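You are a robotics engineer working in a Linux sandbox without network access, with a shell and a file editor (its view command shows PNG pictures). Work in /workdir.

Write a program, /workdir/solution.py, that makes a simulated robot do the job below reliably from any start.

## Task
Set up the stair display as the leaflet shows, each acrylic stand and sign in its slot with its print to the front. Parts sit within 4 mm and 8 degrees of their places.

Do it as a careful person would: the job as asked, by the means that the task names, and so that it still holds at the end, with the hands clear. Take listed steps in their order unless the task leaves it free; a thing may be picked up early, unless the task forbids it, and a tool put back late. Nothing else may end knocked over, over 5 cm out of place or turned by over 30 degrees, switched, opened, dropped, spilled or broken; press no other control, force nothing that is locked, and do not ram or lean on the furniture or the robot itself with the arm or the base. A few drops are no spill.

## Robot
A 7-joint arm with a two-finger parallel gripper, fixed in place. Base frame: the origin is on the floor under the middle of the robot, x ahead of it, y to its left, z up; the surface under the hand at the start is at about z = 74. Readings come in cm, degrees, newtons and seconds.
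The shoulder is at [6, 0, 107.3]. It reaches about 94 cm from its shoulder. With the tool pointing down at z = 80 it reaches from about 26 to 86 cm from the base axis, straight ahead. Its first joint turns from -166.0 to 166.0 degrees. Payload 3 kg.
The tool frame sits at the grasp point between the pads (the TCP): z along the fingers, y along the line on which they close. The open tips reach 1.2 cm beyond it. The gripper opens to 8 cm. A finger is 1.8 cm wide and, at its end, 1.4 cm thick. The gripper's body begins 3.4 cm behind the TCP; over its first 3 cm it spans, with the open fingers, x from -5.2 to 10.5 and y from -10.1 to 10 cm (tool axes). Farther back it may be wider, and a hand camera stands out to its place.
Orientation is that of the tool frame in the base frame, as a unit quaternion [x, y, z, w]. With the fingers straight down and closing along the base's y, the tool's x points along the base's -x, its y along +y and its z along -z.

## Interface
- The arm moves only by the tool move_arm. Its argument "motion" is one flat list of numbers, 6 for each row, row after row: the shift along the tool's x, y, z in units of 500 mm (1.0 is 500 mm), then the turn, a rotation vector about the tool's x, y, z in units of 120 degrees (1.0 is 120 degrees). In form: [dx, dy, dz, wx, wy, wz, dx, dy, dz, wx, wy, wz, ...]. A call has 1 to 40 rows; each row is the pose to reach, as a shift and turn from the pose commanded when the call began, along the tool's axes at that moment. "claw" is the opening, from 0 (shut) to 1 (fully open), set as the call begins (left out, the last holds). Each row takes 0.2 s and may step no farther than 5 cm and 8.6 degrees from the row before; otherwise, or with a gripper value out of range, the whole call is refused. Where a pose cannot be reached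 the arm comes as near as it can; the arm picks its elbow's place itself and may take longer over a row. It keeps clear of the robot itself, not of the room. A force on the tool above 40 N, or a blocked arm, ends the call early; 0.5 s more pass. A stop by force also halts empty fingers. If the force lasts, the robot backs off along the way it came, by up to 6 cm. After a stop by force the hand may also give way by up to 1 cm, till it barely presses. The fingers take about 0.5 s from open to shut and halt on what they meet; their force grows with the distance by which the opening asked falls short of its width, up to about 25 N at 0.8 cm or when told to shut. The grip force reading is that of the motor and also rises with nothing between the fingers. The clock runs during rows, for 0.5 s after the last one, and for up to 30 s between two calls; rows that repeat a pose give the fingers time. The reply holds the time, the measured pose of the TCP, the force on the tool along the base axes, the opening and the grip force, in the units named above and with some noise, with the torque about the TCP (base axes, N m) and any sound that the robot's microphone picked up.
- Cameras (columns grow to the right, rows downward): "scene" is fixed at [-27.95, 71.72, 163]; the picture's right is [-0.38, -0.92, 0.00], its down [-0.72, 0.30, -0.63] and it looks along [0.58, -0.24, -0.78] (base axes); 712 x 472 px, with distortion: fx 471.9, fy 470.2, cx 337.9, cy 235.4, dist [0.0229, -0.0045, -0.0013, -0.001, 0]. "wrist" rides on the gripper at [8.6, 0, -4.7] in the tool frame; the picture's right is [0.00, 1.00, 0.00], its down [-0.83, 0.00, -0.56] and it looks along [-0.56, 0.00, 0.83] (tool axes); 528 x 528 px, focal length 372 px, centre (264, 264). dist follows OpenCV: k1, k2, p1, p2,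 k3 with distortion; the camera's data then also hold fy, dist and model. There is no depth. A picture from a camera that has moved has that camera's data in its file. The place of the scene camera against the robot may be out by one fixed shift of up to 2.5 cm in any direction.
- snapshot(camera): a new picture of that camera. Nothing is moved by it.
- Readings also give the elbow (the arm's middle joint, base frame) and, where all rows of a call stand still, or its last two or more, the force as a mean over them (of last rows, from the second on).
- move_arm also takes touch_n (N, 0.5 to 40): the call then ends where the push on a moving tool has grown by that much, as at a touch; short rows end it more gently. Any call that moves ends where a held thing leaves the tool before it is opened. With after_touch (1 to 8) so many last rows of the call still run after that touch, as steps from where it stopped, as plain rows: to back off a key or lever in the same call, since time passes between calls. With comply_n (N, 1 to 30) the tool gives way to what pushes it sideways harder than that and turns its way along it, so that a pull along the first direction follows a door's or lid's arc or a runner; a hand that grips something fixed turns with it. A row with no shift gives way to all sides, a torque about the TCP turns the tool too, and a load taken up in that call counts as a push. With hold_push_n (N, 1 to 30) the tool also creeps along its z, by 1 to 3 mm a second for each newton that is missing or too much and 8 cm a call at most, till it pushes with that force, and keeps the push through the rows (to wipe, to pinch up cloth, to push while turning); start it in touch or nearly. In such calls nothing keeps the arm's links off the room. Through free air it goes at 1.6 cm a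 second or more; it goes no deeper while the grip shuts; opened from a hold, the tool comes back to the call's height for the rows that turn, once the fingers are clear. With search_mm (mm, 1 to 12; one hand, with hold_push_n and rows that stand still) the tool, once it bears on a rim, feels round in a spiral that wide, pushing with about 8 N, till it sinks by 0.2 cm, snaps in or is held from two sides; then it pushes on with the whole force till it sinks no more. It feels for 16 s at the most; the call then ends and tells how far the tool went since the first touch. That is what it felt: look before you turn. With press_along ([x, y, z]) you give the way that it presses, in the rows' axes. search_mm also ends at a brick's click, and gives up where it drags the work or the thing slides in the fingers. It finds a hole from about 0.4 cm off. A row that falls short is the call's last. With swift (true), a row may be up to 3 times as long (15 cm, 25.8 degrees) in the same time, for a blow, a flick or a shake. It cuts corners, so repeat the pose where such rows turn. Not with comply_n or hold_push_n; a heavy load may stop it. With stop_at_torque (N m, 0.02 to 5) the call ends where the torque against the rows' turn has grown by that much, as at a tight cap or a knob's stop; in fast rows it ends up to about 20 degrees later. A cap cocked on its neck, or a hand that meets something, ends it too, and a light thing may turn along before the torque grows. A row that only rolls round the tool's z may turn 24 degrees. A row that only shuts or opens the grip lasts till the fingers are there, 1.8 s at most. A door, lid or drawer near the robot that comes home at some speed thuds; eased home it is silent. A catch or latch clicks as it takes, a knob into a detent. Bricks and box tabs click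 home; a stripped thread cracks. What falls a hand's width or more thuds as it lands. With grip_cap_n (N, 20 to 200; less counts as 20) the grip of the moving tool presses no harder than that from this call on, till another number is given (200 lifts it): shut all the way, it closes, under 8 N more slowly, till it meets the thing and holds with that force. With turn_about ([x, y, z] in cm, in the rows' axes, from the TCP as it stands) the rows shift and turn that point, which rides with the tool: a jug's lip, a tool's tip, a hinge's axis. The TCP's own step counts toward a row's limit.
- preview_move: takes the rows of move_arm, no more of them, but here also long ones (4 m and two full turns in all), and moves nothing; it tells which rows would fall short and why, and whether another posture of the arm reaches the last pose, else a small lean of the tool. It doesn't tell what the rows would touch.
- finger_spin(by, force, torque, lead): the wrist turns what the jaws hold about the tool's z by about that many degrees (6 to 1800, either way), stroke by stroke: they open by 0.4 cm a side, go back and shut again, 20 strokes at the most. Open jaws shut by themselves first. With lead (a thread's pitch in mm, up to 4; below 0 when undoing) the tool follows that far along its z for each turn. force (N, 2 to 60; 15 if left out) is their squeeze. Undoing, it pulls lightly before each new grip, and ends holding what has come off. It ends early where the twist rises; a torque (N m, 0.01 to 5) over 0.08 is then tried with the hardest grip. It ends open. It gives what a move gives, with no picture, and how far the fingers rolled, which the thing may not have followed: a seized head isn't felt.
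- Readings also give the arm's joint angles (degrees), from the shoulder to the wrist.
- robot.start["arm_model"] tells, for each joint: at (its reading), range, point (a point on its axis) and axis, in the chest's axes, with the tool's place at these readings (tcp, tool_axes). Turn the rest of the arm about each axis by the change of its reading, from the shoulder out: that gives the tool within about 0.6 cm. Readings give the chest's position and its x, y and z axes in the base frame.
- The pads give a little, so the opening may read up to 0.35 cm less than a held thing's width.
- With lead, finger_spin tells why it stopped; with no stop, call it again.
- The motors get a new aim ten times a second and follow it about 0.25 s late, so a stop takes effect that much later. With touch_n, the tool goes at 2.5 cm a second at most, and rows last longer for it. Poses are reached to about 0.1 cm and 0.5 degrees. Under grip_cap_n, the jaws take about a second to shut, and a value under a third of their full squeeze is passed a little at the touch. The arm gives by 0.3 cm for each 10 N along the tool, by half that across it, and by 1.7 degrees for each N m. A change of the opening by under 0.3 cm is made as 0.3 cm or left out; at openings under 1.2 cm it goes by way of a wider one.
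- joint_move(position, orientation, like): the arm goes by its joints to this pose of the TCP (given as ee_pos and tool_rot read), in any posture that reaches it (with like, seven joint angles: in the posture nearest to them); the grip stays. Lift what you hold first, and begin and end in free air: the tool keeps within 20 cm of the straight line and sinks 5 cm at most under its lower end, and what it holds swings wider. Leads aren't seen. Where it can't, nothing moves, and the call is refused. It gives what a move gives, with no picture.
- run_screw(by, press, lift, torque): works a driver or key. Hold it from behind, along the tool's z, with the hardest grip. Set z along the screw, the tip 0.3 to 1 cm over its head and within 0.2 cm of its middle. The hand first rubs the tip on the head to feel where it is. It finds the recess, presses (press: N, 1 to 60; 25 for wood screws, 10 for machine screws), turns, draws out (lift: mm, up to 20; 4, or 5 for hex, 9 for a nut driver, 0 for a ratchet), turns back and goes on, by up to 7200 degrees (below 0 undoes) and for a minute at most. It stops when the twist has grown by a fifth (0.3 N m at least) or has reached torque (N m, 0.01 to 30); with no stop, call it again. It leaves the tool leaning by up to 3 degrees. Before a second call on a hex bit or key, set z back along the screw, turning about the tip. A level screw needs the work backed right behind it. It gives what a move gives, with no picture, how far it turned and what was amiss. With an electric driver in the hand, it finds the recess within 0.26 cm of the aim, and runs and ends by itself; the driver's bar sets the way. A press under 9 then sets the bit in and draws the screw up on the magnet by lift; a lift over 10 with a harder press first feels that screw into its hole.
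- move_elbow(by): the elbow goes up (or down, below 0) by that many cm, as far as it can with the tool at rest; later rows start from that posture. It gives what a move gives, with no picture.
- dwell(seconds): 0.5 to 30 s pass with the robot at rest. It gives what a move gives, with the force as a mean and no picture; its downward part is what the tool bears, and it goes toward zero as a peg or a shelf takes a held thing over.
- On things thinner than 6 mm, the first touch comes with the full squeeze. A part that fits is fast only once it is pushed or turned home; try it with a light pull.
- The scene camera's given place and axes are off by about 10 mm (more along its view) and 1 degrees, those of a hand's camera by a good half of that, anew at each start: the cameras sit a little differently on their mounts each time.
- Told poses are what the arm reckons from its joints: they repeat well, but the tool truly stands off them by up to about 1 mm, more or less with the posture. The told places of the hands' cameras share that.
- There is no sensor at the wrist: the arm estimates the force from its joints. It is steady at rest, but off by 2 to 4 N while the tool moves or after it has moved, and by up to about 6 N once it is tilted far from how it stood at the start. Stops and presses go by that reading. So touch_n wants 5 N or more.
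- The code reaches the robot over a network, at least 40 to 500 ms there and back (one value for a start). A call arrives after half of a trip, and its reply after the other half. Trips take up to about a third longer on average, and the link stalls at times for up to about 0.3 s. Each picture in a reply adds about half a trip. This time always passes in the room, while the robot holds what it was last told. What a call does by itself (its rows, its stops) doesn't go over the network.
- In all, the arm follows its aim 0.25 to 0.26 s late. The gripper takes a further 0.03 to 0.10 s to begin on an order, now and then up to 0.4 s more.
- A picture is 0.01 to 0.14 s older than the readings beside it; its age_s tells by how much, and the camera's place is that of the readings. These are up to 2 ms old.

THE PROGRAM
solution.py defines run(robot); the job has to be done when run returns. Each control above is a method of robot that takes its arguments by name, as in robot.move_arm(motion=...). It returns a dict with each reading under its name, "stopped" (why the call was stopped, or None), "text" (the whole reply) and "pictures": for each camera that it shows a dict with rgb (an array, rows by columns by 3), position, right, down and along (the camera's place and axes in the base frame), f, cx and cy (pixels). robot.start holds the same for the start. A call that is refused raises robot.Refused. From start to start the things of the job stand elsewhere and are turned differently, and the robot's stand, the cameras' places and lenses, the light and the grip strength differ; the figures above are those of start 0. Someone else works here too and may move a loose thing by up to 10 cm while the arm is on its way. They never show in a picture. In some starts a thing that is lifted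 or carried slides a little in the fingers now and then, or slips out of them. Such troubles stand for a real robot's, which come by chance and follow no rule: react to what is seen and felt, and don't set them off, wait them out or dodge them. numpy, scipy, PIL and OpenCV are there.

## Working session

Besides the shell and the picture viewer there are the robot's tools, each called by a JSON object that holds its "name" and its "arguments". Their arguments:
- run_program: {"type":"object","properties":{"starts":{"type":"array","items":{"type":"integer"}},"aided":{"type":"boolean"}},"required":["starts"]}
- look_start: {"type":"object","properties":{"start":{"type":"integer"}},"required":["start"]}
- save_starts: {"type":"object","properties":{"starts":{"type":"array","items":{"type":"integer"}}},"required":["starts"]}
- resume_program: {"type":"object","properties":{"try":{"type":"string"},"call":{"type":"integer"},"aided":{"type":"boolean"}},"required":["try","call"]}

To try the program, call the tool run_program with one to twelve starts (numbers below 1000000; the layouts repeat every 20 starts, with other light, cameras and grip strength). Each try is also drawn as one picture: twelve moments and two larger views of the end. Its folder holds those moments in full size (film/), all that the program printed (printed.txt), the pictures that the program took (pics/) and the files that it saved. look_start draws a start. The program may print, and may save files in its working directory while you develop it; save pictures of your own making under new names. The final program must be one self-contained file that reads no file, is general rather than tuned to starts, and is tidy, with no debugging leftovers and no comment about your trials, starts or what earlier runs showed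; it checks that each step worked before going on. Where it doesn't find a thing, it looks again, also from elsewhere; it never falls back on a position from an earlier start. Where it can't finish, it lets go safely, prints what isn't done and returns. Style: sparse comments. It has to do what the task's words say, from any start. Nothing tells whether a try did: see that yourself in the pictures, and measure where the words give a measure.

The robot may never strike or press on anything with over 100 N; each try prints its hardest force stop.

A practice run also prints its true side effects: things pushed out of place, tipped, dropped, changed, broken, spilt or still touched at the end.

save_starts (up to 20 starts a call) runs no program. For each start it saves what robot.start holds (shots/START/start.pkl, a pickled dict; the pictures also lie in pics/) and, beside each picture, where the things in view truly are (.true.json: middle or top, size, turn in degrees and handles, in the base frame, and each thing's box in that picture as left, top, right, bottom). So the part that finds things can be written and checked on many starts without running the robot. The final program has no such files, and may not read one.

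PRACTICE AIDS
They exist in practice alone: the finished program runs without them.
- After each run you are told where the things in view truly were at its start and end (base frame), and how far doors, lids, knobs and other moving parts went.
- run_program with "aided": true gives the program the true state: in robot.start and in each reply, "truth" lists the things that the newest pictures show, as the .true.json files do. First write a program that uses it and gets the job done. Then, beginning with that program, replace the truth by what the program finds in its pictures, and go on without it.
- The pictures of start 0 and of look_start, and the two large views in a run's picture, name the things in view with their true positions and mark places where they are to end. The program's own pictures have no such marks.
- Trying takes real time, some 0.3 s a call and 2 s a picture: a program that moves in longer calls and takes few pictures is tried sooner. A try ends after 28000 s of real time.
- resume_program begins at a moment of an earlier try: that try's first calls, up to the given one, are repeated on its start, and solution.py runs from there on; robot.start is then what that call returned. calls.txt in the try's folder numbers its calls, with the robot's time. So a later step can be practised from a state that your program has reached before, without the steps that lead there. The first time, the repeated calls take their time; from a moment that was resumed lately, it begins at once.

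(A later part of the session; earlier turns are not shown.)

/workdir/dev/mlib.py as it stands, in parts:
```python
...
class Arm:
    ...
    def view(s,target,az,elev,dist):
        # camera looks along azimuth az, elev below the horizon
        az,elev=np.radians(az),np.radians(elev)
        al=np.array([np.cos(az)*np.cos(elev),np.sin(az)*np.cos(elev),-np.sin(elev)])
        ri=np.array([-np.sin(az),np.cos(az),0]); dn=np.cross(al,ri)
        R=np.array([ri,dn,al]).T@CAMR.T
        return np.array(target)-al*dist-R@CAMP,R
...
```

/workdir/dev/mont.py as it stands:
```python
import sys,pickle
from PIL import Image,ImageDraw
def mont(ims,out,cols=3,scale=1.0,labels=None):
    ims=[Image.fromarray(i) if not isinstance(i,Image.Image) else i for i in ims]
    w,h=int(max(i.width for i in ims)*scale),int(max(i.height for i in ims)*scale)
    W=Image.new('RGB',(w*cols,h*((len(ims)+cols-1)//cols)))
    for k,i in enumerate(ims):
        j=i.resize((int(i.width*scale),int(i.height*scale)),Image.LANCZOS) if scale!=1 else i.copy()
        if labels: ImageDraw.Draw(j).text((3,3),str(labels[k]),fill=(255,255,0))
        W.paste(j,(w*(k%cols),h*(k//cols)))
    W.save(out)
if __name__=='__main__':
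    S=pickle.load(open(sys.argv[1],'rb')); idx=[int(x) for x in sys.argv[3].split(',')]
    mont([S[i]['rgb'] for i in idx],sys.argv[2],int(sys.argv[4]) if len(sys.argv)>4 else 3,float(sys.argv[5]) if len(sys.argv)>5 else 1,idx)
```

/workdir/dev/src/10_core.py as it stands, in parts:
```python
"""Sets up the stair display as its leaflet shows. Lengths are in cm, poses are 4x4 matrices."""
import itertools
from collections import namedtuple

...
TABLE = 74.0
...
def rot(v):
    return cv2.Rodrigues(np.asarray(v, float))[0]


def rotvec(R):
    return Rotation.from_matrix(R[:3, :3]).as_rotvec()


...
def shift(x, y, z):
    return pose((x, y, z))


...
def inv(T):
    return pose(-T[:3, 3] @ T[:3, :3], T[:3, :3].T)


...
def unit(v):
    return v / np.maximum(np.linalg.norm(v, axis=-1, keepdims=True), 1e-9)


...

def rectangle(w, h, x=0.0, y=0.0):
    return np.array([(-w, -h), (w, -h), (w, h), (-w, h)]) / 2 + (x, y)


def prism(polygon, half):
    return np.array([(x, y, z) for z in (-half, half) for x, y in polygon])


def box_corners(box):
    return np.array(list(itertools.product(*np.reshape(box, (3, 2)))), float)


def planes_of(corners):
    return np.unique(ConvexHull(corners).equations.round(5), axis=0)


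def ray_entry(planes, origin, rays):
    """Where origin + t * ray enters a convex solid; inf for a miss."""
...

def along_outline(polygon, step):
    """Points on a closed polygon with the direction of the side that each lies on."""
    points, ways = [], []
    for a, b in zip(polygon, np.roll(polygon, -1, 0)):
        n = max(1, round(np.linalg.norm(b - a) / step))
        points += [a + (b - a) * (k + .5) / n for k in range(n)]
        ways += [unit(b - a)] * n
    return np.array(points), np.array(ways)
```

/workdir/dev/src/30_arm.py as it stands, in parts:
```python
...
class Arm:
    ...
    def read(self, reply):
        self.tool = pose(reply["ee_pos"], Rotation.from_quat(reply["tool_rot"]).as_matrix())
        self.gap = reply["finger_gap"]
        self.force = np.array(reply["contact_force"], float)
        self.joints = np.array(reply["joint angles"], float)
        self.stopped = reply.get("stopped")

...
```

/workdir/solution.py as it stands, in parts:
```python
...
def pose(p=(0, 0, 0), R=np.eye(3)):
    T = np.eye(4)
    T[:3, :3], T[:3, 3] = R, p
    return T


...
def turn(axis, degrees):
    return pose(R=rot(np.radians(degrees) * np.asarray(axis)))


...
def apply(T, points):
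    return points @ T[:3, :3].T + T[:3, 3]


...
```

View /workdir/v/a.png

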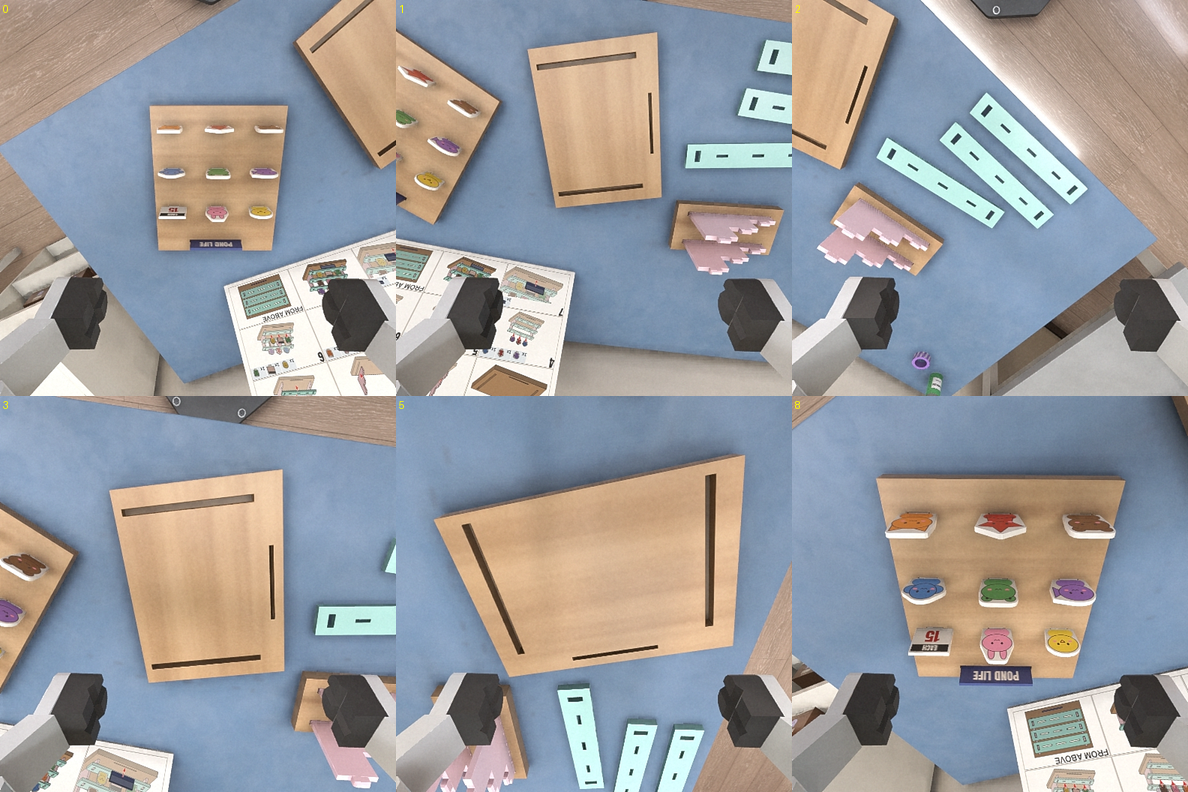

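```bash
cd /workdir; cat > dev/col.py <<'EOF'
import pickle,glob,numpy as np,sys
sys.path.insert(0,'.')
import solution as s
def pj(p,P):
    c=(P-p['position'])@np.array([p['right'],p['down'],p['along']]).T
    return 372.2*c[:,:2]/c[:,2:]+263.5
def samp(p,P):
    u=pj(p,P).round().astype(int); k=(u>3).all(1)&(u[:,0]<524)&(u[:,1]<360)
    return p['rgb'][u[k,1],u[k,0]]
lc=lambda c: np.round([np.log(c[0]/c[1]),np.log(c[2]/c[1])],2)
for f in sorted(glob.glob('runs/007_start*/shots.pkl')):
    S=pickle.load(open(f,'rb')); n=int(f.split('start')[1].split('/')[0])
    tr={}
    for p in S:
        for t in p['truth']: tr[(t['name'],tuple(t['centre']))]=t
    out={}
    for p in S[:8]:
        for (nm,_),t in tr.items():
            T=s.pose(t['centre'])@s.turn(s.Z,t['yaw']); g=np.random.rand(200,3)-.5
            if nm=='display base': out.setdefault('wood',[]).append(samp(p,s.apply(T,g*(16,12,0)+(0,0,1.1)))); out.setdefault('table',[]).append(samp(p,s.apply(T,g*(30,1,0)+(0,12,-1.1))))
            if nm=='slotted shelf': out.setdefault('teal',[]).append(samp(p,s.apply(T,g*(18,.4,0)+(0,1.2,.5))))
            if nm=='stepped side panel': out.setdefault('pink',[]).append(samp(p,s.apply(T,g*(3,0,3)+(5,0,2))))
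        out.setdefault('finger',[]).append(p['rgb'][490:510,5:25].reshape(-1,3))
    m={k:np.median(np.concatenate(v),0) for k,v in out.items()}
    print(n,*[f"{k} {m[k].astype(int)} {lc(m[k]/m['wood']*(165,135,100))}" for k in ('wood','table','teal','pink','finger')])
    print('    wood per pic',[int(np.median(v[:,0])) for v in out['wood'] if len(v)>20])
EOF
python3 dev/col.py
```

```text
10 wood [178 143 109] [ 0.2 -0.3] table [102 117 136] [-0.16  0.12] teal [175 215 201] [-0.22 -0.1 ] pink [176 148 150] [ 0.16 -0.02] finger [137 133 125] [ 0.01 -0.09]
    wood per pic [196, 192, 191, 162, 165, 181, 186, 152]
14 wood [153 124  89] [ 0.2 -0.3] table [ 85 101 111] [-0.18  0.13] teal [146 184 166] [-0.24 -0.07] pink [157 130 132] [0.18 0.05] finger [166 167 156] [-0.02 -0.04]
    wood per pic [145, 160, 155, 152, 156, 161, 144, 143]
16 wood [159 126  89] [ 0.2 -0.3] table [ 92 105 116] [-0.16  0.15] teal [161 194 174] [-0.22 -0.06] pink [155 130 129] [0.14 0.04] finger [107 105  95] [-0.01 -0.05]
    wood per pic [179, 158, 176, 156, 162, 170, 147, 153]
2 wood [150 129 100] [ 0.2 -0.3] table [ 79  98 116] [-0.17  0.12] teal [150 197 191] [-0.22 -0.08] pink [171 157 162] [ 0.14 -0.01] finger [123 127 121] [ 0.02 -0.09]
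    wood per pic [157, 148, 163, 136, 158, 148, 162, 146]
4 wood [161 137 110] [ 0.2 -0.3] table [ 88 108 133] [-0.17  0.13] teal [162 214 212] [-0.24 -0.09] pink [161 143 155] [ 0.16 -0.  ] finger [131 135 138] [ 0.01 -0.06]
    wood per pic [190, 164, 169, 157, 162, 160, 167, 156]
5 wood [179 149 117] [ 0.2 -0.3] table [ 97 116 130] [-0.16  0.06] teal [174 220 213] [-0.22 -0.09] pink [218 182 189] [ 0.2  -0.02] finger [82 82 79] [ 0.02 -0.1 ]
    wood per pic [192, 197, 183, 177, 178, 179, 167, 175]
7 wood [148 119  87] [ 0.2 -0.3] table [ 89 104 117] [-0.17  0.13] teal [149 186 169] [-0.24 -0.08] pink [151 131 130] [0.12 0.01] finger [105 103  97] [ 0.   -0.05]
    wood per pic [155, 153, 173, 144, 158, 146, 147, 137]
8 wood [206 170 134] [ 0.2 -0.3] table [123 144 168] [-0.15  0.09] teal [191 234 227] [-0.19 -0.09] pink [213 179 186] [ 0.18 -0.02] finger [143 138 133] [ 0.04 -0.1 ]
    wood per pic [202, 214, 217, 212, 204, 214, 196, 188]
```

```bash
cd /workdir/dev/src
python3 - <<'EOF'
s=open('10_core.py').read()
s=s[:s.index('def along_outline')]
s+='''class Shape:
    """A union of convex pieces, with points on its edges and faces. Slots open in its top."""

    def __init__(self, pieces, slots=(), step=.3):
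        self.pieces = [planes_of(p) for p in pieces]
        self.corners = np.vstack(pieces)
        self.low, self.high = self.corners.min(0), self.corners.max(0)
        self.middle = (self.low + self.high) / 2
        self.radius = np.linalg.norm(self.high - self.low) / 2
        edges, points = [], [self.corners]
        for k, corners in enumerate(pieces):
            hull = ConvexHull(corners)
            for i, near in enumerate(hull.neighbors):
                a, b, c = corners[hull.simplices[i]]
                points.append(self.spread(a, b, c, 1.6 * step))
                for j in near[near > i]:
                    n, m = hull.equations[[i, j], :3]
                    if n @ m < .9999:
                        ends = corners[np.intersect1d(hull.simplices[i], hull.simplices[j])]
                        edges += [e for e in self.edge(*ends, n, m, step) if self.distance(e[0][None], k)[0] > .02]
        self.edges = np.array(edges)
        self.points = np.vstack(points + [self.edges[:, 0]])
        self.points = self.points[np.unique((self.points / (.7 * step)).round(), axis=0, return_index=True)[1]]
        rims = [np.c_[s, np.full(4, self.high[2])] for s in slots]
        self.rims = np.reshape([e for r in rims for a, b in zip(r, np.roll(r, -1, 0))
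                                for e in self.edge(a, b, Z, np.cross(Z, unit(b - a)), .7 * step, .1)], (-1, 4, 3))

    @staticmethod
    def edge(a, b, n, m, step, margin=0.0):
        way = unit(b - a)
        a, b = a + margin * way, b - margin * way
        count = max(2, round(np.linalg.norm(b - a) / step))
        return [(a + (b - a) * (i + .5) / count, way, n, m) for i in range(count)]

    @staticmethod
    def spread(a, b, c, step):
        n = int(max(np.linalg.norm(b - a), np.linalg.norm(c - a)) / step) + 1
        u, v = np.mgrid[:n + 1, :n + 1].reshape(2, -1, 1) / n
        return (a + u * (b - a) + v * (c - a))[(u + v <= 1)[:, 0]]

    def distance(self, points, skip=None):
        found = [(points @ p[:, :3].T + p[:, 3]).max(1) for k, p in enumerate(self.pieces) if k != skip]
        return np.min(found, axis=0) if found else np.full(len(points), np.inf)

    def entry(self, origin, rays):
        return np.min([ray_entry(p, origin, rays) for p in self.pieces], axis=0)


class Body:
    def __init__(self, name, shape, paints, T=None):
        self.name, self.shape, self.paints, self.T = name, shape, paints, T
        self.host = None

    @property
    def middle(self):
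        return apply(self.T, self.shape.middle)

    @property
    def corners(self):
        return apply(self.T, self.shape.corners)

    def at(self, T):
        return Body(self.name, self.shape, self.paints, T)
'''
open('10_core.py','w').write(s)
EOF
cat > 15_parts.py <<'EOF'


# ---------------------------------------------------------------- the parts
# Flat parts have x across, y up and z out of the printed face; blocks and shelves have z up.

UPRIGHT = turn(X, 90)


def tongue(x, y0, y1, width, half, taper=.25, bevel=.15):
    """A tab from y0 to its chamfered end at y1."""
    waist = y1 + taper * np.sign(y0 - y1)
    return np.array([(x + sx * (width / 2 - cut), y, sz * (half - cut)) for sx in (-1, 1) for sz in (-1, 1)
                     for y, cut in ((y0, 0), (waist, 0), (y1, bevel))])


def block(w, d, h, slots, step=.5):
    return Shape([box_corners((-w / 2, w / 2, -d / 2, d / 2, -h, 0))], slots, step)


def stand(*outline):
    return Shape([prism(outline, .25), tongue(0, 1, 0, 2, .25)], step=.2)


STEPS = ((-5.2, 3.1), (0.0, 6.7), (5.2, 10.3))
TRAY_SLOTS = [(x, y) for y in (-11, -3.5, 4) for x in (-8, 0, 8)]
BASE = block(27, 20, 2.2, [rectangle(.9, 15.7, x, 1.4) for x in (-10.8, 10.8)] + [rectangle(10.09, .55, 0, -8.5)])
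TRAY = block(23, 28, 2.0, [])
RACK = block(20, 10, 2.2, [])
SHELF = block(25.6, 4.4, 1.0, [rectangle(.92, 2.11, x) for x in (-10.8, 10.8)]
              + [rectangle(2.09, .55, x) for x in (-6.4, 0, 6.4)], .4)
PANEL = Shape([prism(rectangle(5.2, h, x, h / 2), .4) for x, h in STEPS]
              + [tongue(x, h, h + .9, 2, .4) for x, h in STEPS], step=.35)
PLATE = Shape([tongue(0, 4, 0, 10, .25)], step=.25)
LEAFLET = Shape([prism(rectangle(40, 30, 0, 15), .1)], step=1.0)
EOF
cat > 20_vision.py <<'EOF'


# ---------------------------------------------------------------- vision

# Colours as log(red / green), log(blue / green), their spread, and the least brightness.
PAINTS = {
    "wood": (.20, -.30, .09, 45), "table": (-.19, .17, .12, 25), "teal": (-.23, -.08, .08, 60),
    "pink": (.16, .01, .08, 65), "white": (.01, -.06, .09, 85), "navy": (-.05, .50, .20, 10),
}

Fit = namedtuple("Fit", "move quality count matches")


class View:
    """One picture with the camera's pose and the hand as it stood."""

    def __init__(self, picture, mount=np.eye(4), balance=np.ones(3), hand=()):
        self.told = pose(picture["position"], np.array([picture[k] for k in ("right", "down", "along")]).T)
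        self.told[:3, :3] = Rotation.from_matrix(self.told[:3, :3]).as_matrix()
        self.camera = self.told @ mount
        self.rgb = picture["rgb"].astype(np.float32) * np.float32(balance)
        self.f, self.centre = picture["f"], np.array([picture["cx"], picture["cy"]]) - .5
        self.hand = list(hand)

    @property
    def eye(self):
        return self.camera[:3, 3]

    def local(self, points):
        return (points - self.eye) @ self.camera[:3, :3]

    def project(self, points):
        c = self.local(points)
        return self.f * c[..., :2] / np.maximum(c[..., 2:], .1) + self.centre

    def rays(self, pixels):
        return np.c_[(pixels - self.centre) / self.f, np.ones(len(pixels))] @ self.camera[:3, :3].T

    def within(self, pixels, margin=0):
        return ((pixels >= margin) & (pixels <= np.array(self.rgb.shape[1::-1]) - 1 - margin)).all(-1)

    def colours(self, pixels):
        pixels = np.float32(pixels)
        return cv2.remap(self.rgb, pixels[..., 0], pixels[..., 1], cv2.INTER_LINEAR, borderMode=cv2.BORDER_REPLICATE)

    def depth(self, body, rays):
        """How far along the view each ray meets a body."""
        way = body.middle - self.eye
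        near = np.linalg.norm(np.cross(unit(rays), way), axis=1) < body.shape.radius
        found = np.full(len(rays), np.inf)
        if near.any():
            found[near] = body.shape.entry(apply(inv(body.T), self.eye), rays[near] @ body.T[:3, :3])
        return found


def likeness(rgb, paints):
    """From 0 to 1, how well colours match any of the paints."""
    log = np.log(rgb + 6)
    u, v, light = log[..., 0] - log[..., 1], log[..., 2] - log[..., 1], rgb.max(-1)
    return np.max([np.clip(3 * light / least - 2, 0, 1) / (1 + (((u - a) ** 2 + (v - b) ** 2) / (1.5 * s) ** 2) ** 2)
                   for a, b, s, least in (PAINTS[p] for p in paints)], axis=0)


def visible_edges(view, body, others):
    """Points on a body's outline and slot rims that a view shows, with their outward normals in the picture."""
    eye = apply(inv(body.T), view.eye)
    edges, rims = body.shape.edges, body.shape.rims
    sight = eye - edges[:, 0]
    edges = edges[(sight * edges[:, 2]).sum(1) * (sight * edges[:, 3]).sum(1) < 0]
    rims = rims[unit(eye - rims[:, 0])[:, 2] > .35]
    is_rim = np.arange(len(edges) + len(rims)) >= len(edges)
    outward = np.vstack([edges[:, 2] + edges[:, 3], rims[:, 3]]) @ body.T[:3, :3].T
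    edges = np.concatenate([edges, rims])
    points = apply(body.T, edges[:, 0])
    pixels, depth = view.project(points), view.local(points)[:, 2]
    way = view.project(points + .01 * edges[:, 1] @ body.T[:3, :3].T) - pixels
    normals = unit(way[:, ::-1] * (1, -1))
    normals *= np.sign(((view.project(points + .01 * outward) - pixels) * normals).sum(1, keepdims=True))
    keep = view.within(pixels, 5) & (depth > 3) & (np.linalg.norm(way, axis=1) * depth > .003 * view.f)
    points, pixels, normals, depth, is_rim = (a[keep] for a in (points, pixels, normals, depth, is_rim))
    outer, inner = view.rays(pixels + 3 * normals), view.rays(pixels - 3 * normals)
    keep = is_rim | np.isinf(view.depth(body, outer))
    for other in (*others, *view.hand):
        out, in_ = view.depth(other, np.vstack([outer, inner])).reshape(2, -1)
        keep &= np.minimum(out, in_ + .3) > depth - .05
        if other.paints[0] == body.paints[0]:
            keep &= is_rim | np.isinf(out)
    return points[keep], normals[keep], is_rim[keep]


def edge_scores(view, paints, points, normals, is_rim, reach):
    """Along each normal, in half pixels: how much each place looks like the body's edge, and its exact offset."""
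    offsets = np.arange(-reach - 3, reach + 3.1, .5)
    pixels = view.project(points)[:, None] + offsets[:, None] * normals[:, None]
    across = normals[:, None, ::-1] * (1, -1)
    rgb = sum(view.colours(pixels + k * across) for k in (-1, 0, 1)) / 3
    change = np.linalg.norm(gaussian_filter1d(rgb, 1.2, axis=1, order=1), axis=2)
    like, light = likeness(rgb, paints), rgb.sum(2)
    before, here, after = change[:, 5:-7], change[:, 6:-6], change[:, 7:-5]
    inside, outside = np.maximum(like[:, 2:-10], like[:, :-12]), np.minimum(like[:, 10:-2], like[:, 12:])
    darker = np.clip(6 * (1 - light[:, 9:-3] / (light[:, 3:-9] + 1)), 0, 1)
    score = (here > before) * (here >= after) * here ** 2 / (here ** 2 + 9) * (.15 + .85 * inside)
    score *= np.where(is_rim[:, None], darker, 1 - .65 * outside) * view.within(pixels[:, 6:-6], 1)
    exact = offsets[6:-6] + .25 * (after - before) / np.maximum(2 * here - before - after, 1e-6)
    return score, exact


def rates(view, points, normals, frame):
    """Pixels that each edge moves along its normal for small shifts and turns in a frame."""
    c = view.local(points)
    pull = (np.c_[normals, -(normals * c[:, :2]).sum(1) / c[:, 2]] * view.f / c[:, 2:]) @ view.camera[:3, :3].T
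    return np.c_[pull @ frame[:3, :3], np.cross(points - frame[:3, 3], pull) @ frame[:3, :3]]


def best_step(score, J, sigma, now):
    """Random search for the step that lays most edges on edges of the picture."""
    random = np.random.default_rng(0)
    pick = random.permutation(len(J))[:300]
    score, J, rows = score[pick], J[pick], np.arange(len(pick))
    best, width = np.zeros((1, 6)), 1.0
    spread = 2 * np.sqrt(((J * sigma) ** 2).sum(1).mean())
    for count in (1500, 600, 500, 400):
        blur = max(1.5, spread * width / 5)
        table = gaussian_filter1d(maximum_filter1d(score, 2 * int(blur) + 1, axis=1), blur / 1.5, axis=1)
        table = np.pad(table, ((0, 0), (1, 1)))
        steps = best[random.integers(len(best), size=count)] + random.normal(size=(count, 6)) * sigma * width
        steps = np.vstack([best, steps])
        index = np.clip((2 * steps @ J.T + table.shape[1] / 2).astype(int), 0, table.shape[1] - 1)
        value = table[rows, index].mean(1) - .004 * (((steps + now) / sigma) ** 2).sum(1)
        best, width = steps[np.argsort(-value)[:8]], width * .4
    return best[0]


def fit(bodies, views, others, frame, sigma):
    """The rigid move, likely within sigma (cm, degrees, in a frame), that lays bodies on their pictures."""
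    sigma = np.maximum(np.r_[sigma[:3], np.radians(sigma[3:])], 1e-4)
    now, move = np.zeros(6), np.eye(4)
    for stage in ("search", "search", "settle", "settle"):
        moved = [b.at(move @ b.T) for b in bodies]
        centre = move @ frame
        found = [(v, b, *visible_edges(v, b, [*others, *(m for m in moved if m is not b)]))
                 for v in views for b in moved]
        found = [f for f in found if len(f[2])]
        if sum(len(f[2]) for f in found) < 6:
            return Fit(np.eye(4), 0.0, 0, [])
        J = np.vstack([rates(v, p, n, centre) for v, _, p, n, _ in found])
        width = sigma * (.4 if now.any() else 1)
        reach = int(np.clip(2.5 * np.sqrt(((J * width) ** 2).sum(1).max()), 4, 60)) if stage == "search" else 4
        score, exact = map(np.vstack, zip(*[edge_scores(v, b.paints, p, n, r, reach) for v, b, p, n, r in found]))
        step = best_step(score, J, width, now * width / sigma) if stage == "search" else np.zeros(6)
        rows = np.arange(len(J))
        for tolerance in (1.5, 1.0, .7):
            fitness = score / (1 + ((exact - (J @ step)[:, None]) / tolerance) ** 2) ** 2
            column = fitness.argmax(1)
            weight, offset = fitness[rows, column], exact[rows, column]
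            offset = np.where(weight > 0, offset, 0)
            A = J.T * weight * min(4, 150 * len(views) / len(J))
            step = np.linalg.solve(A @ J + np.diag(sigma ** -2), A @ offset - now * sigma ** -2)
        now = now + step
        move = frame @ pose(now[:3], rot(now[3:])) @ inv(frame)
    quality = score[rows, column] * np.exp(-((offset - J @ step) / 1.3) ** 2)
    cuts = np.cumsum([len(f[2]) for f in found])[:-1]
    matches = [(v, p, n, (v.project(p) * n).sum(1) + o, q, centre)
               for (v, _, p, n, _), o, q in zip(found, np.split(offset, cuts), np.split(quality, cuts))]
    return Fit(move, quality.mean(), len(J), matches)
EOF
cd /workdir; cat > dev/tv.py <<'EOF'
import sys,pickle,numpy as np,cv2,time
src=''.join(open('/workdir/dev/src/'+f).read() for f in sorted(__import__('os').listdir('/workdir/dev/src')) if f.endswith('.py'))
exec(compile(src,'src','exec'))
sys.path.insert(0,'/workdir/dev')
from mont import mont
def overlay(view,bodies,others=(),scale=2,fitres=None):
    im=cv2.resize(np.clip(view.rgb,0,255).astype(np.uint8),None,fx=scale,fy=scale,interpolation=cv2.INTER_CUBIC)
    for b in bodies:
        p,n,r=visible_edges(view,b,[o for o in (*others,*bodies) if o is not b])
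        if not len(p): continue
        sc,ex=edge_scores(view,b.paints,p,n,r,4); q=(sc*np.exp(-(np.clip(ex,-9,9)/1.3)**2)).max(1)
        for u,k in zip(view.project(p),q):
            cv2.circle(im,tuple((((u+.5)*scale-.5)*16).round().astype(int).tolist()),16,(0,255,0) if k>.5 else (255,255,0) if k>.2 else (255,0,0),-1,cv2.LINE_AA,4)
    return im
EOF
cat > dev/t1.py <<'EOF'
exec(open('/workdir/dev/tv.py').read())
import glob
def calibrate(base,views):
    fits=[fit([base],[v],[],base.T,(.8,.8,.8,1,1,1.5)) for v in views]
    def res(x):
        out=[x[:3]/.6,x[3:6]/.012,[x[8]/.1]]
        T=base.T@pose(x[6:9],rot(x[9]*Z))
        for v,f in zip(views,fits):
            v.camera=v.told@pose(x[:3],rot(x[3:6]))
            for _,p,n,c,q,centre in f.matches:
                out.append(((v.project(apply(T@inv(centre),p))*n).sum(1)-c)*q*.4)
        return np.concatenate(out)
    r=least_squares(res,np.zeros(10),loss='soft_l1',x_scale='jac'); res(r.x)
    return r.x,fits,np.std(r.fun)/.4
if __name__=='__main__':
  for f in sorted(glob.glob('runs/007_start*/shots.pkl')):
    S=pickle.load(open(f,'rb')); t=[t for p in S for t in p['truth'] if t['name']=='display base'][0]
    base=Body('base',BASE,['wood'],pose(np.add(t['centre'],(0,0,1.1)))@turn(Z,t['yaw']))
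    views=[View(p) for p in S if p['tag']=='base']+[View(S[1])]
    t0=time.time(); x,fits,rms=calibrate(base,views)
    print(f[9:17],x[:3].round(2),np.degrees(x[3:6]).round(2),x[6:9].round(2),np.degrees(x[9]).round(2),[round(float(f.quality),2) for f in fits],round(rms,2),round(time.time()-t0,1))
EOF
python3 dev/t1.py
```

```text
start10/ [ 0.22 -0.18 -0.04] [-0.06  0.24 -0.07] [ 0.02 -0.04 -0.05] 0.43 [0.93, 0.93, 0.94, 0.92, 0.9, 0.93] 0.28 0.4
start14/ [-0.03 -0.79 -0.84] [-0.24  0.01  0.15] [-0.02 -0.01 -0.05] 0.03 [0.96, 0.95, 0.86, 0.93, 0.93, 0.97] 0.23 0.5
start16/ [ 0.05 -0.12 -1.05] [ 0.39 -0.42  0.06] [ 0.06 -0.05 -0.15] 0.25 [0.91, 0.92, 0.86, 0.88, 0.89, 0.91] 0.28 0.4
start2/s [ 0.14  0.12 -0.44] [-0.12 -0.46  0.53] [ 0.01  0.11 -0.06] 0.52 [0.85, 0.76, 0.81, 0.75, 0.78, 0.82] 0.2 0.4
start4/s [-0.29 -0.33  0.05] [-0.17  0.12 -0.47] [ 0.13  0.1  -0.26] 0.06 [0.69, 0.65, 0.63, 0.63, 0.63, 0.74, 0.68] 0.34 0.4
start5/s [ 0.13 -0.1   0.88] [-0.15 -0.16 -0.15] [-0.01 -0.05 -0.02] -0.39 [0.83, 0.77, 0.82, 0.81, 0.87, 0.77] 0.22 0.5
start7/s [ 0.37 -0.1  -0.55] [-0.2   0.1   0.16] [0.07 0.01 0.02] -0.61 [0.9, 0.9, 0.82, 0.87, 0.85, 0.91] 0.29 0.4
start8/s [-0.45  0.42 -0.55] [ 0.07 -0.56  0.14] [ 0.09 -0.13 -0.01] -0.22 [0.83, 0.8, 0.79, 0.8, 0.89, 0.78] 0.2 0.4
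```

```bash
cd /workdir; cat > dev/t2.py <<'EOF'
exec(open('/workdir/dev/t1.py').read().split("if __name__")[0])
A=pickle.load(open('runs/003_start2/shots.pkl','rb')); B=pickle.load(open('runs/007_start2/shots.pkl','rb'))
t=[t for p in B for t in p['truth'] if t['name']=='display base'][0]
base=Body('base',BASE,['wood'],pose(np.add(t['centre'],(0,0,1.1)))@turn(Z,t['yaw']))
for nm,vs in (('A',A[1:11]),('A5',A[1:6]),('A6-',A[6:11]),('B',B[3:8]+[B[1]]),('B3',B[3:8]+B[:3]),('AB',A[1:11]+B[3:8]+[B[1]])):
    x,fits,rms=calibrate(base,[View(p) for p in vs])
    print(nm,x[:3].round(2),np.degrees(x[3:6]).round(2),x[6:9].round(2),np.degrees(x[9]).round(2),round(rms,2))
a,b=A[2]['rgb'][360:480,20:140],B[3]['rgb'][360:480,20:140]
mont([a,b,A[2]['rgb'][360:480,388:508],B[3]['rgb'][360:480,388:508]],'v/a.png',4,3)
for p in B[3:8]:
    v=View(p); M=inv(p['tool'])@v.told; print(M[:3,3].round(3),np.degrees(rotvec(M)).round(2))
EOF
python3 dev/t2.py
```

```text
A [ 0.2   0.23 -0.54] [ 0.01 -0.56  0.46] [0.02 0.11 0.04] 0.55 0.25
A5 [ 0.19  0.26 -0.59] [ 0.02 -0.59  0.69] [0.04 0.1  0.09] 0.31 0.24
A6- [ 0.17  0.2  -0.5 ] [-0.04 -0.5  -0.05] [0.01 0.11 0.02] 1.06 0.24
B [ 0.14  0.12 -0.44] [-0.12 -0.46  0.53] [ 0.01  0.11 -0.06] 0.52 0.2
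B3 [ 0.16  0.13 -0.44] [-0.1  -0.51  0.69] [ 0.01  0.11 -0.06] 0.36 0.21
AB [ 0.17  0.18 -0.51] [-0.07 -0.51  0.49] [0.01 0.1  0.02] 0.54 0.25
[ 8.468 -0.038 -4.734] [-26.71 -26.88  87.04]
[ 8.494 -0.039 -4.725] [-26.84 -26.76  87.11]
[ 8.496 -0.051 -4.712] [-26.78 -26.83  87.18]
[ 8.456 -0.027 -4.709] [-26.73 -26.81  87.12]
[ 8.507 -0.036 -4.724] [-26.73 -26.9   87.25]
```

View /workdir/v/a.png

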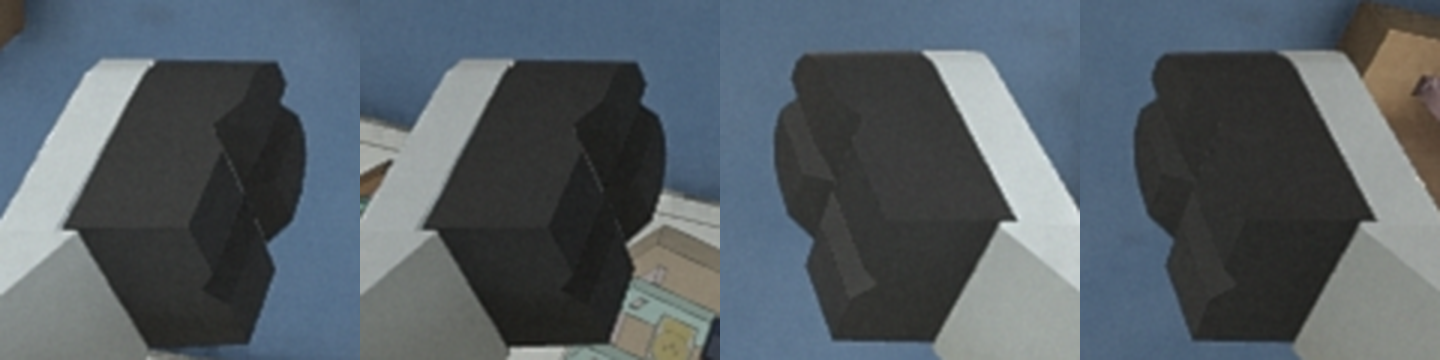

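```bash
cd /workdir; cat > dev/t3.py <<'EOF'
exec(open('/workdir/dev/t1.py').read().split("if __name__")[0])
PAINTS['pad']=(0,-.05,.2,5)
for f in sorted(glob.glob('runs/007_start*/shots.pkl')):
    S=pickle.load(open(f,'rb')); t=[t for p in S for t in p['truth'] if t['name']=='display base'][0]
    base=Body('base',BASE,['wood'],pose(np.add(t['centre'],(0,0,1.1)))@turn(Z,t['yaw']))
    ps=[p for p in S if p['tag'] in('base','survey')]; views=[View(p) for p in ps]
    x,fits,rms=calibrate(base,[v for v,p in zip(views,ps) if p['tag']=='base' or p is S[1]])
    M=np.mean([inv(p['tool'])@v.told for v,p in zip(views,ps)],0)
    out=[]
    for s in (-1,1):
        for P,D,O,paint in (([(.88,s*y,1.2) for y in np.linspace(4.3,4.8,6)],Y,Z,'pad'),([(.88,s*5.42,z) for z in np.linspace(-.2,.9,6)],Z,s*Y,'white')):
            o=[]
            for v in views:
                v.camera=v.told@pose(x[:3],rot(x[3:6])); T=v.told@inv(M); p=apply(T,np.array(P)); u=v.project(p)
                n=unit((v.project(p+.01*T[:3,:3]@D)-u)[:,::-1]*(1,-1)); k=((v.project(p+.01*T[:3,:3]@O)-u)*n).sum(1,keepdims=True); n*=np.sign(k)
                sc,ex=edge_scores(v,[paint],p,n,np.zeros(6,bool),9); o+=list(ex[range(6),sc.argmax(1)]/abs(k[:,0])*.01)
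            out.append((np.median(o).round(3),np.median(abs(o-np.median(o))).round(3)))
    print(f[9:17],M[:3,3].round(2),np.array(out).ravel())
EOF
python3 dev/t3.py; python3 - <<'EOF'
import pickle,sys
sys.path.insert(0,'/workdir/dev')
from mont import mont
S=pickle.load(open('/workdir/runs/007_start2/shots.pkl','rb'))
print([(i,p['tag'][:5]) for i,p in enumerate(S)])
mont([S[i]['rgb'][110:400,120:410] for i in (9,10,12,15,18,21,24,27,30,33,36,37)],'/workdir/v/a.png',4,1.4)
EOF
```

```text
start10/ [ 8.49 -0.04 -4.73] [-0.221  0.001  0.031  0.004 -0.21   0.002 -0.005  0.005]
start14/ [ 8.48 -0.05 -4.73] [-0.247  0.001  0.013  0.005 -0.185  0.002  0.037  0.005]
start16/ [ 8.49 -0.05 -4.75] [-0.11   0.009 -0.033  0.014 -0.099  0.004  0.09   0.006]
start2/s [ 8.49 -0.04 -4.72] [-0.194  0.004  0.047  0.007 -0.179  0.001 -0.047  0.006]
start4/s [ 8.51 -0.04 -4.72] [-0.087  0.003 -0.013  0.004 -0.007  0.004  0.002  0.006]
start5/s [ 8.49 -0.05 -4.73] [-0.209  0.005 -0.016  0.16  -0.196  0.004  0.01   0.106]
start7/s [ 8.48 -0.03 -4.72] [-0.238  0.007  0.025  0.006  0.066  0.153 -0.022  0.008]
start8/s [ 8.5  -0.05 -4.73] [-0.27   0.002  0.061  0.004 -0.216  0.085  0.045  0.005]
[(0, 'surve'), (1, 'surve'), (2, 'surve'), (3, 'base'), (4, 'base'), (5, 'base'), (6, 'base'), (7, 'base'), (8, 'tray'), (9, 'frog '), (10, 'frog '), (11, 'frog '), (12, 'price'), (13, 'price'), (14, 'price'), (15, 'bird '), (16, 'bird '), (17, 'bird '), (18, 'cat a'), (19, 'cat a'), (20, 'cat a'), (21, 'rabbi'), (22, 'rabbi'), (23, 'rabbi'), (24, 'bear '), (25, 'bear '), (26, 'bear '), (27, 'cloud'), (28, 'cloud'), (29, 'cloud'), (30, 'star '), (31, 'star '), (32, 'star '), (33, 'fish '), (34, 'fish '), (35, 'fish '), (36, 'name '), (37, 'name '), (38, 'name ')]
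```

View /workdir/v/a.png

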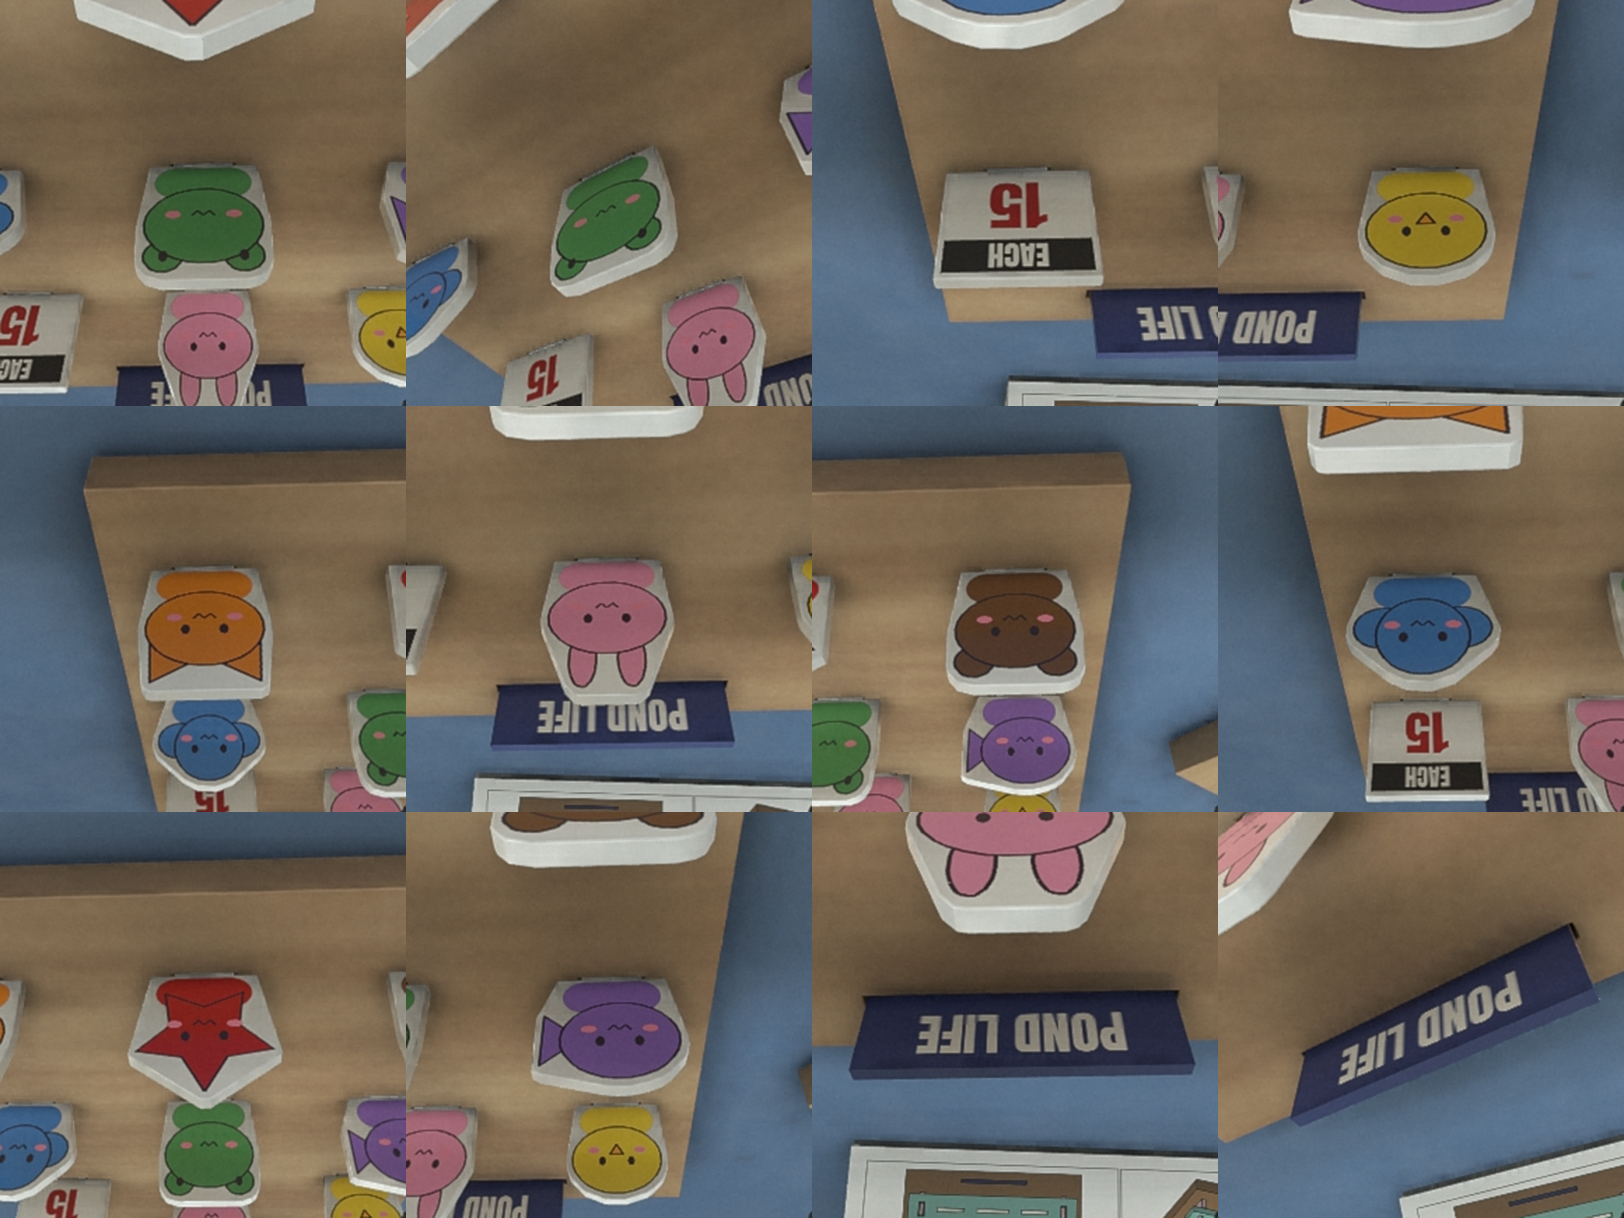

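```bash
cd /workdir; cat >> dev/src/15_parts.py <<'EOF'

# The outer side and the end of each fingertip, as the wrist camera sees them with the hand open.
TIPS = Shape([box_corners((-.88, .88, y, y + 1.18, -.3, .99)) for y in (-5.43, 4.25)], step=.08)
TIPS.edges = np.array([e for e in TIPS.edges if e[0, 0] > .87 and (abs(e[0, 1]) > 5.42 or e[0, 2] > .98)])
EOF
python3 - <<'EOF'
p='/workdir/dev/src/20_vision.py'
s=open(p).read()
s=s.replace('''"navy": (-.05, .50, .20, 10),''','''"navy": (-.05, .50, .20, 10),
    "black": (.0, -.05, .20, 5),''')
s+='''

def calibrate(base, views):
    """The camera's true place on its mount and the base's pose, from views of the base and the fingertips."""
    of_base = [fit([base], [v], [], base.T, (.8, .8, .8, 1, 1, 1.5)) for v in views]
    of_base = [m for f in of_base if f.quality > .45 for m in f.matches]
    of_tips = []

    def residuals(x):
        T = level(base.T, TABLE + 2.2) @ pose(x[6:9], rot(x[9] * Z))
        out = [x[:3] / .7, x[3:6] / .012, x[8:9] / .1]
        for v in views:
            v.camera = v.told @ pose(x[:3], rot(x[3:6]))
        for matches, weight in ((of_base, .2), (of_tips, .3)):
            for v, points, normals, offsets, quality, frame in matches:
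                points = apply((T if matches is of_base else v.tool) @ inv(frame), points)
                out.append(((v.project(points) * normals).sum(1) - offsets) * quality * weight)
        return np.concatenate(out)

    x = least_squares(residuals, np.zeros(10), loss="soft_l1", x_scale="jac").x
    residuals(x)
    for v in views:
        bare = copy.copy(v)
        bare.hand = []
        tips = fit([Body("tips", TIPS, ("black", "white"), v.tool)], [bare], [], v.tool, (.1, .1, .15, .3, .3, .5))
        of_tips += [(v, *m[1:]) for m in tips.matches if tips.quality > .5]
    x = least_squares(residuals, x, loss="soft_l1", f_scale=.3, x_scale="jac").x
    residuals(x)
    return pose(x[:3], rot(x[3:6])), level(base.T, TABLE + 2.2) @ pose(x[6:9], rot(x[9] * Z)), len(of_base)
'''
s=s.replace("def __init__(self, picture, mount=np.eye(4), balance=np.ones(3), hand=()):","def __init__(self, picture, mount=np.eye(4), balance=np.ones(3)):")
s=s.replace("self.hand = list(hand)","self.tool, self.hand = None, []")
open(p,'w').write(s)
p='/workdir/dev/src/10_core.py'
s=open(p).read()
s=s.replace("import itertools\n","import copy\nimport itertools\n")
s=s.replace('''def rectangle(''','''def heading(T):
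    return np.degrees(np.arctan2(T[1, 0], T[0, 0]))


def level(T, z):
    return shift(T[0, 3], T[1, 3], z) @ turn(Z, heading(T))


def rectangle(''')
open(p,'w').write(s)
EOF
cat >> dev/tv.py <<'EOF'
import glob
def load(f):
    S=pickle.load(open(f,'rb')); t=[t for p in S for t in p['truth'] if t['name']=='display base'][0]
    base=Body('base',BASE,['wood'],pose(np.add(t['centre'],(0,0,1.1)))@turn(Z,t['yaw']))
    V=[View(p) for p in S]
    M=np.mean([inv(p['tool'])@v.told for v,p in zip(V,S)],0); M=pose(M[:3,3],rot(rotvec(M)))
    for v in V: v.tool=v.told@inv(M)
    m,T,n=calibrate(base,[v for v,p in zip(V,S) if p['tag']=='base' or p is S[1]])
    d=inv(base.T)@T; base.T=T
    for v in V: v.camera=v.told@m
    return S,V,base,m,d
EOF
cat > dev/t4.py <<'EOF'
exec(open('/workdir/dev/tv.py').read())
for f in sorted(glob.glob('runs/007_start*/shots.pkl')):
    S,V,base,m,d=load(f); print(f[9:17],m[:3,3].round(2),np.degrees(rotvec(m)).round(2),d[:3,3].round(2),round(heading(d),2))
S,V,base,m,d=load('runs/007_start2/shots.pkl')
tr={t['name']:t for p in S for t in p['truth']}
c=np.array(tr['frog acrylic stand']['centre']); T=pose((c[0],c[1],76))@turn(Z,-86)@shift(0,3.5,0)
tray=Body('tray',TRAY,['wood'],T); r=fit([tray],V[8:],[],T,(.3,.3,.1,.05,.05,1)); tray.T=r.move@T; print(r.quality,(inv(T)@tray.T)[:3,3],heading(tray.T))
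names=['bear','star','cat','fish','frog','cloud','bird','rabbit','price']
ims=[]
for nm,(x,y) in zip(names,TRAY_SLOTS):
    i=[k for k,p in enumerate(S) if p['tag'].startswith(nm)][0]
    F=tray.T@shift(x,y,-1)@UPRIGHT; k=70
    gy,gx=np.mgrid[7:0:-1/k,-3:3:1/k]
    im=np.clip(V[i].colours(V[i].project(apply(F,np.stack([gx,gy,0*gx+.25],-1))))*1.35,0,255).astype(np.uint8)
    for a in np.arange(0,7.1,.5):
        for b in np.arange(0,6.1,.5): cv2.circle(im,(int(b*k),int(a*k)),2 if a%1==0 and b%1==0 else 1,(0,0,255),-1)
    ims.append(im)
    P=apply(F,np.random.rand(300,3)*(2.4,1.6,0)+(-1.2,2.2,.25)); c=np.median(V[i].colours(V[i].project(P)[None])[0],0); l=np.log(c+6); print(nm,c,(l[[0,2]]-l[1]).round(2))
mont(ims,'v/a.png',5,.9)
pickle.dump((tray.T,m),open('v/tray2.pkl','wb'))
EOF
python3 dev/t4.py
```

```text
start10/ [ 0.24 -0.18 -0.04] [-0.06  0.2  -0.05] [ 0.02 -0.04 -0.04] 0.4
start14/ [-0.03 -0.79 -0.85] [-0.24  0.01  0.13] [-0.02 -0.01 -0.04] 0.04
start16/ [ 0.04 -0.12 -1.06] [ 0.38 -0.41  0.04] [ 0.06 -0.05 -0.15] 0.28
start2/s [ 0.23  0.13 -0.48] [-0.12 -0.61  0.59] [ 0.01  0.1  -0.03] 0.43
start4/s [-0.23 -0.24 -0.11] [-0.1   0.01 -0.07] [ 0.11  0.08 -0.1 ] -0.36
start5/s [ 0.13 -0.09  0.87] [-0.13 -0.17 -0.12] [-0.01 -0.05 -0.01] -0.42
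start7/s [ 0.36 -0.1  -0.54] [-0.2   0.11  0.11] [0.07 0.   0.01] -0.56
start8/s [-0.48  0.4  -0.45] [ 0.09 -0.5  -0.08] [ 0.08 -0.13 -0.1 ] 0.01
0.37943645631585404 [-0.11062933 -0.29882355  0.00896221] -85.28185027519808
bear [81.421875 55.01758  35.208008] [ 0.36 -0.39]
star [127.63916   34.009766  28.347168] [ 1.21 -0.15]
cat [142.61621   81.92383   25.015625] [ 0.52 -1.04]
fish [ 87.586914  64.211914 107.052734] [0.29 0.48]
frog [54.237793 90.10742  50.13965 ] [-0.47 -0.54]
cloud [ 48.70166  80.78418 114.55664] [-0.46  0.33]
bird [141.43848  119.49512   34.552246] [ 0.16 -1.13]
rabbit [152.41309  94.24951 106.84912] [0.46 0.12]
price [128.94287  97.85742  88.76367] [ 0.26 -0.09]
```

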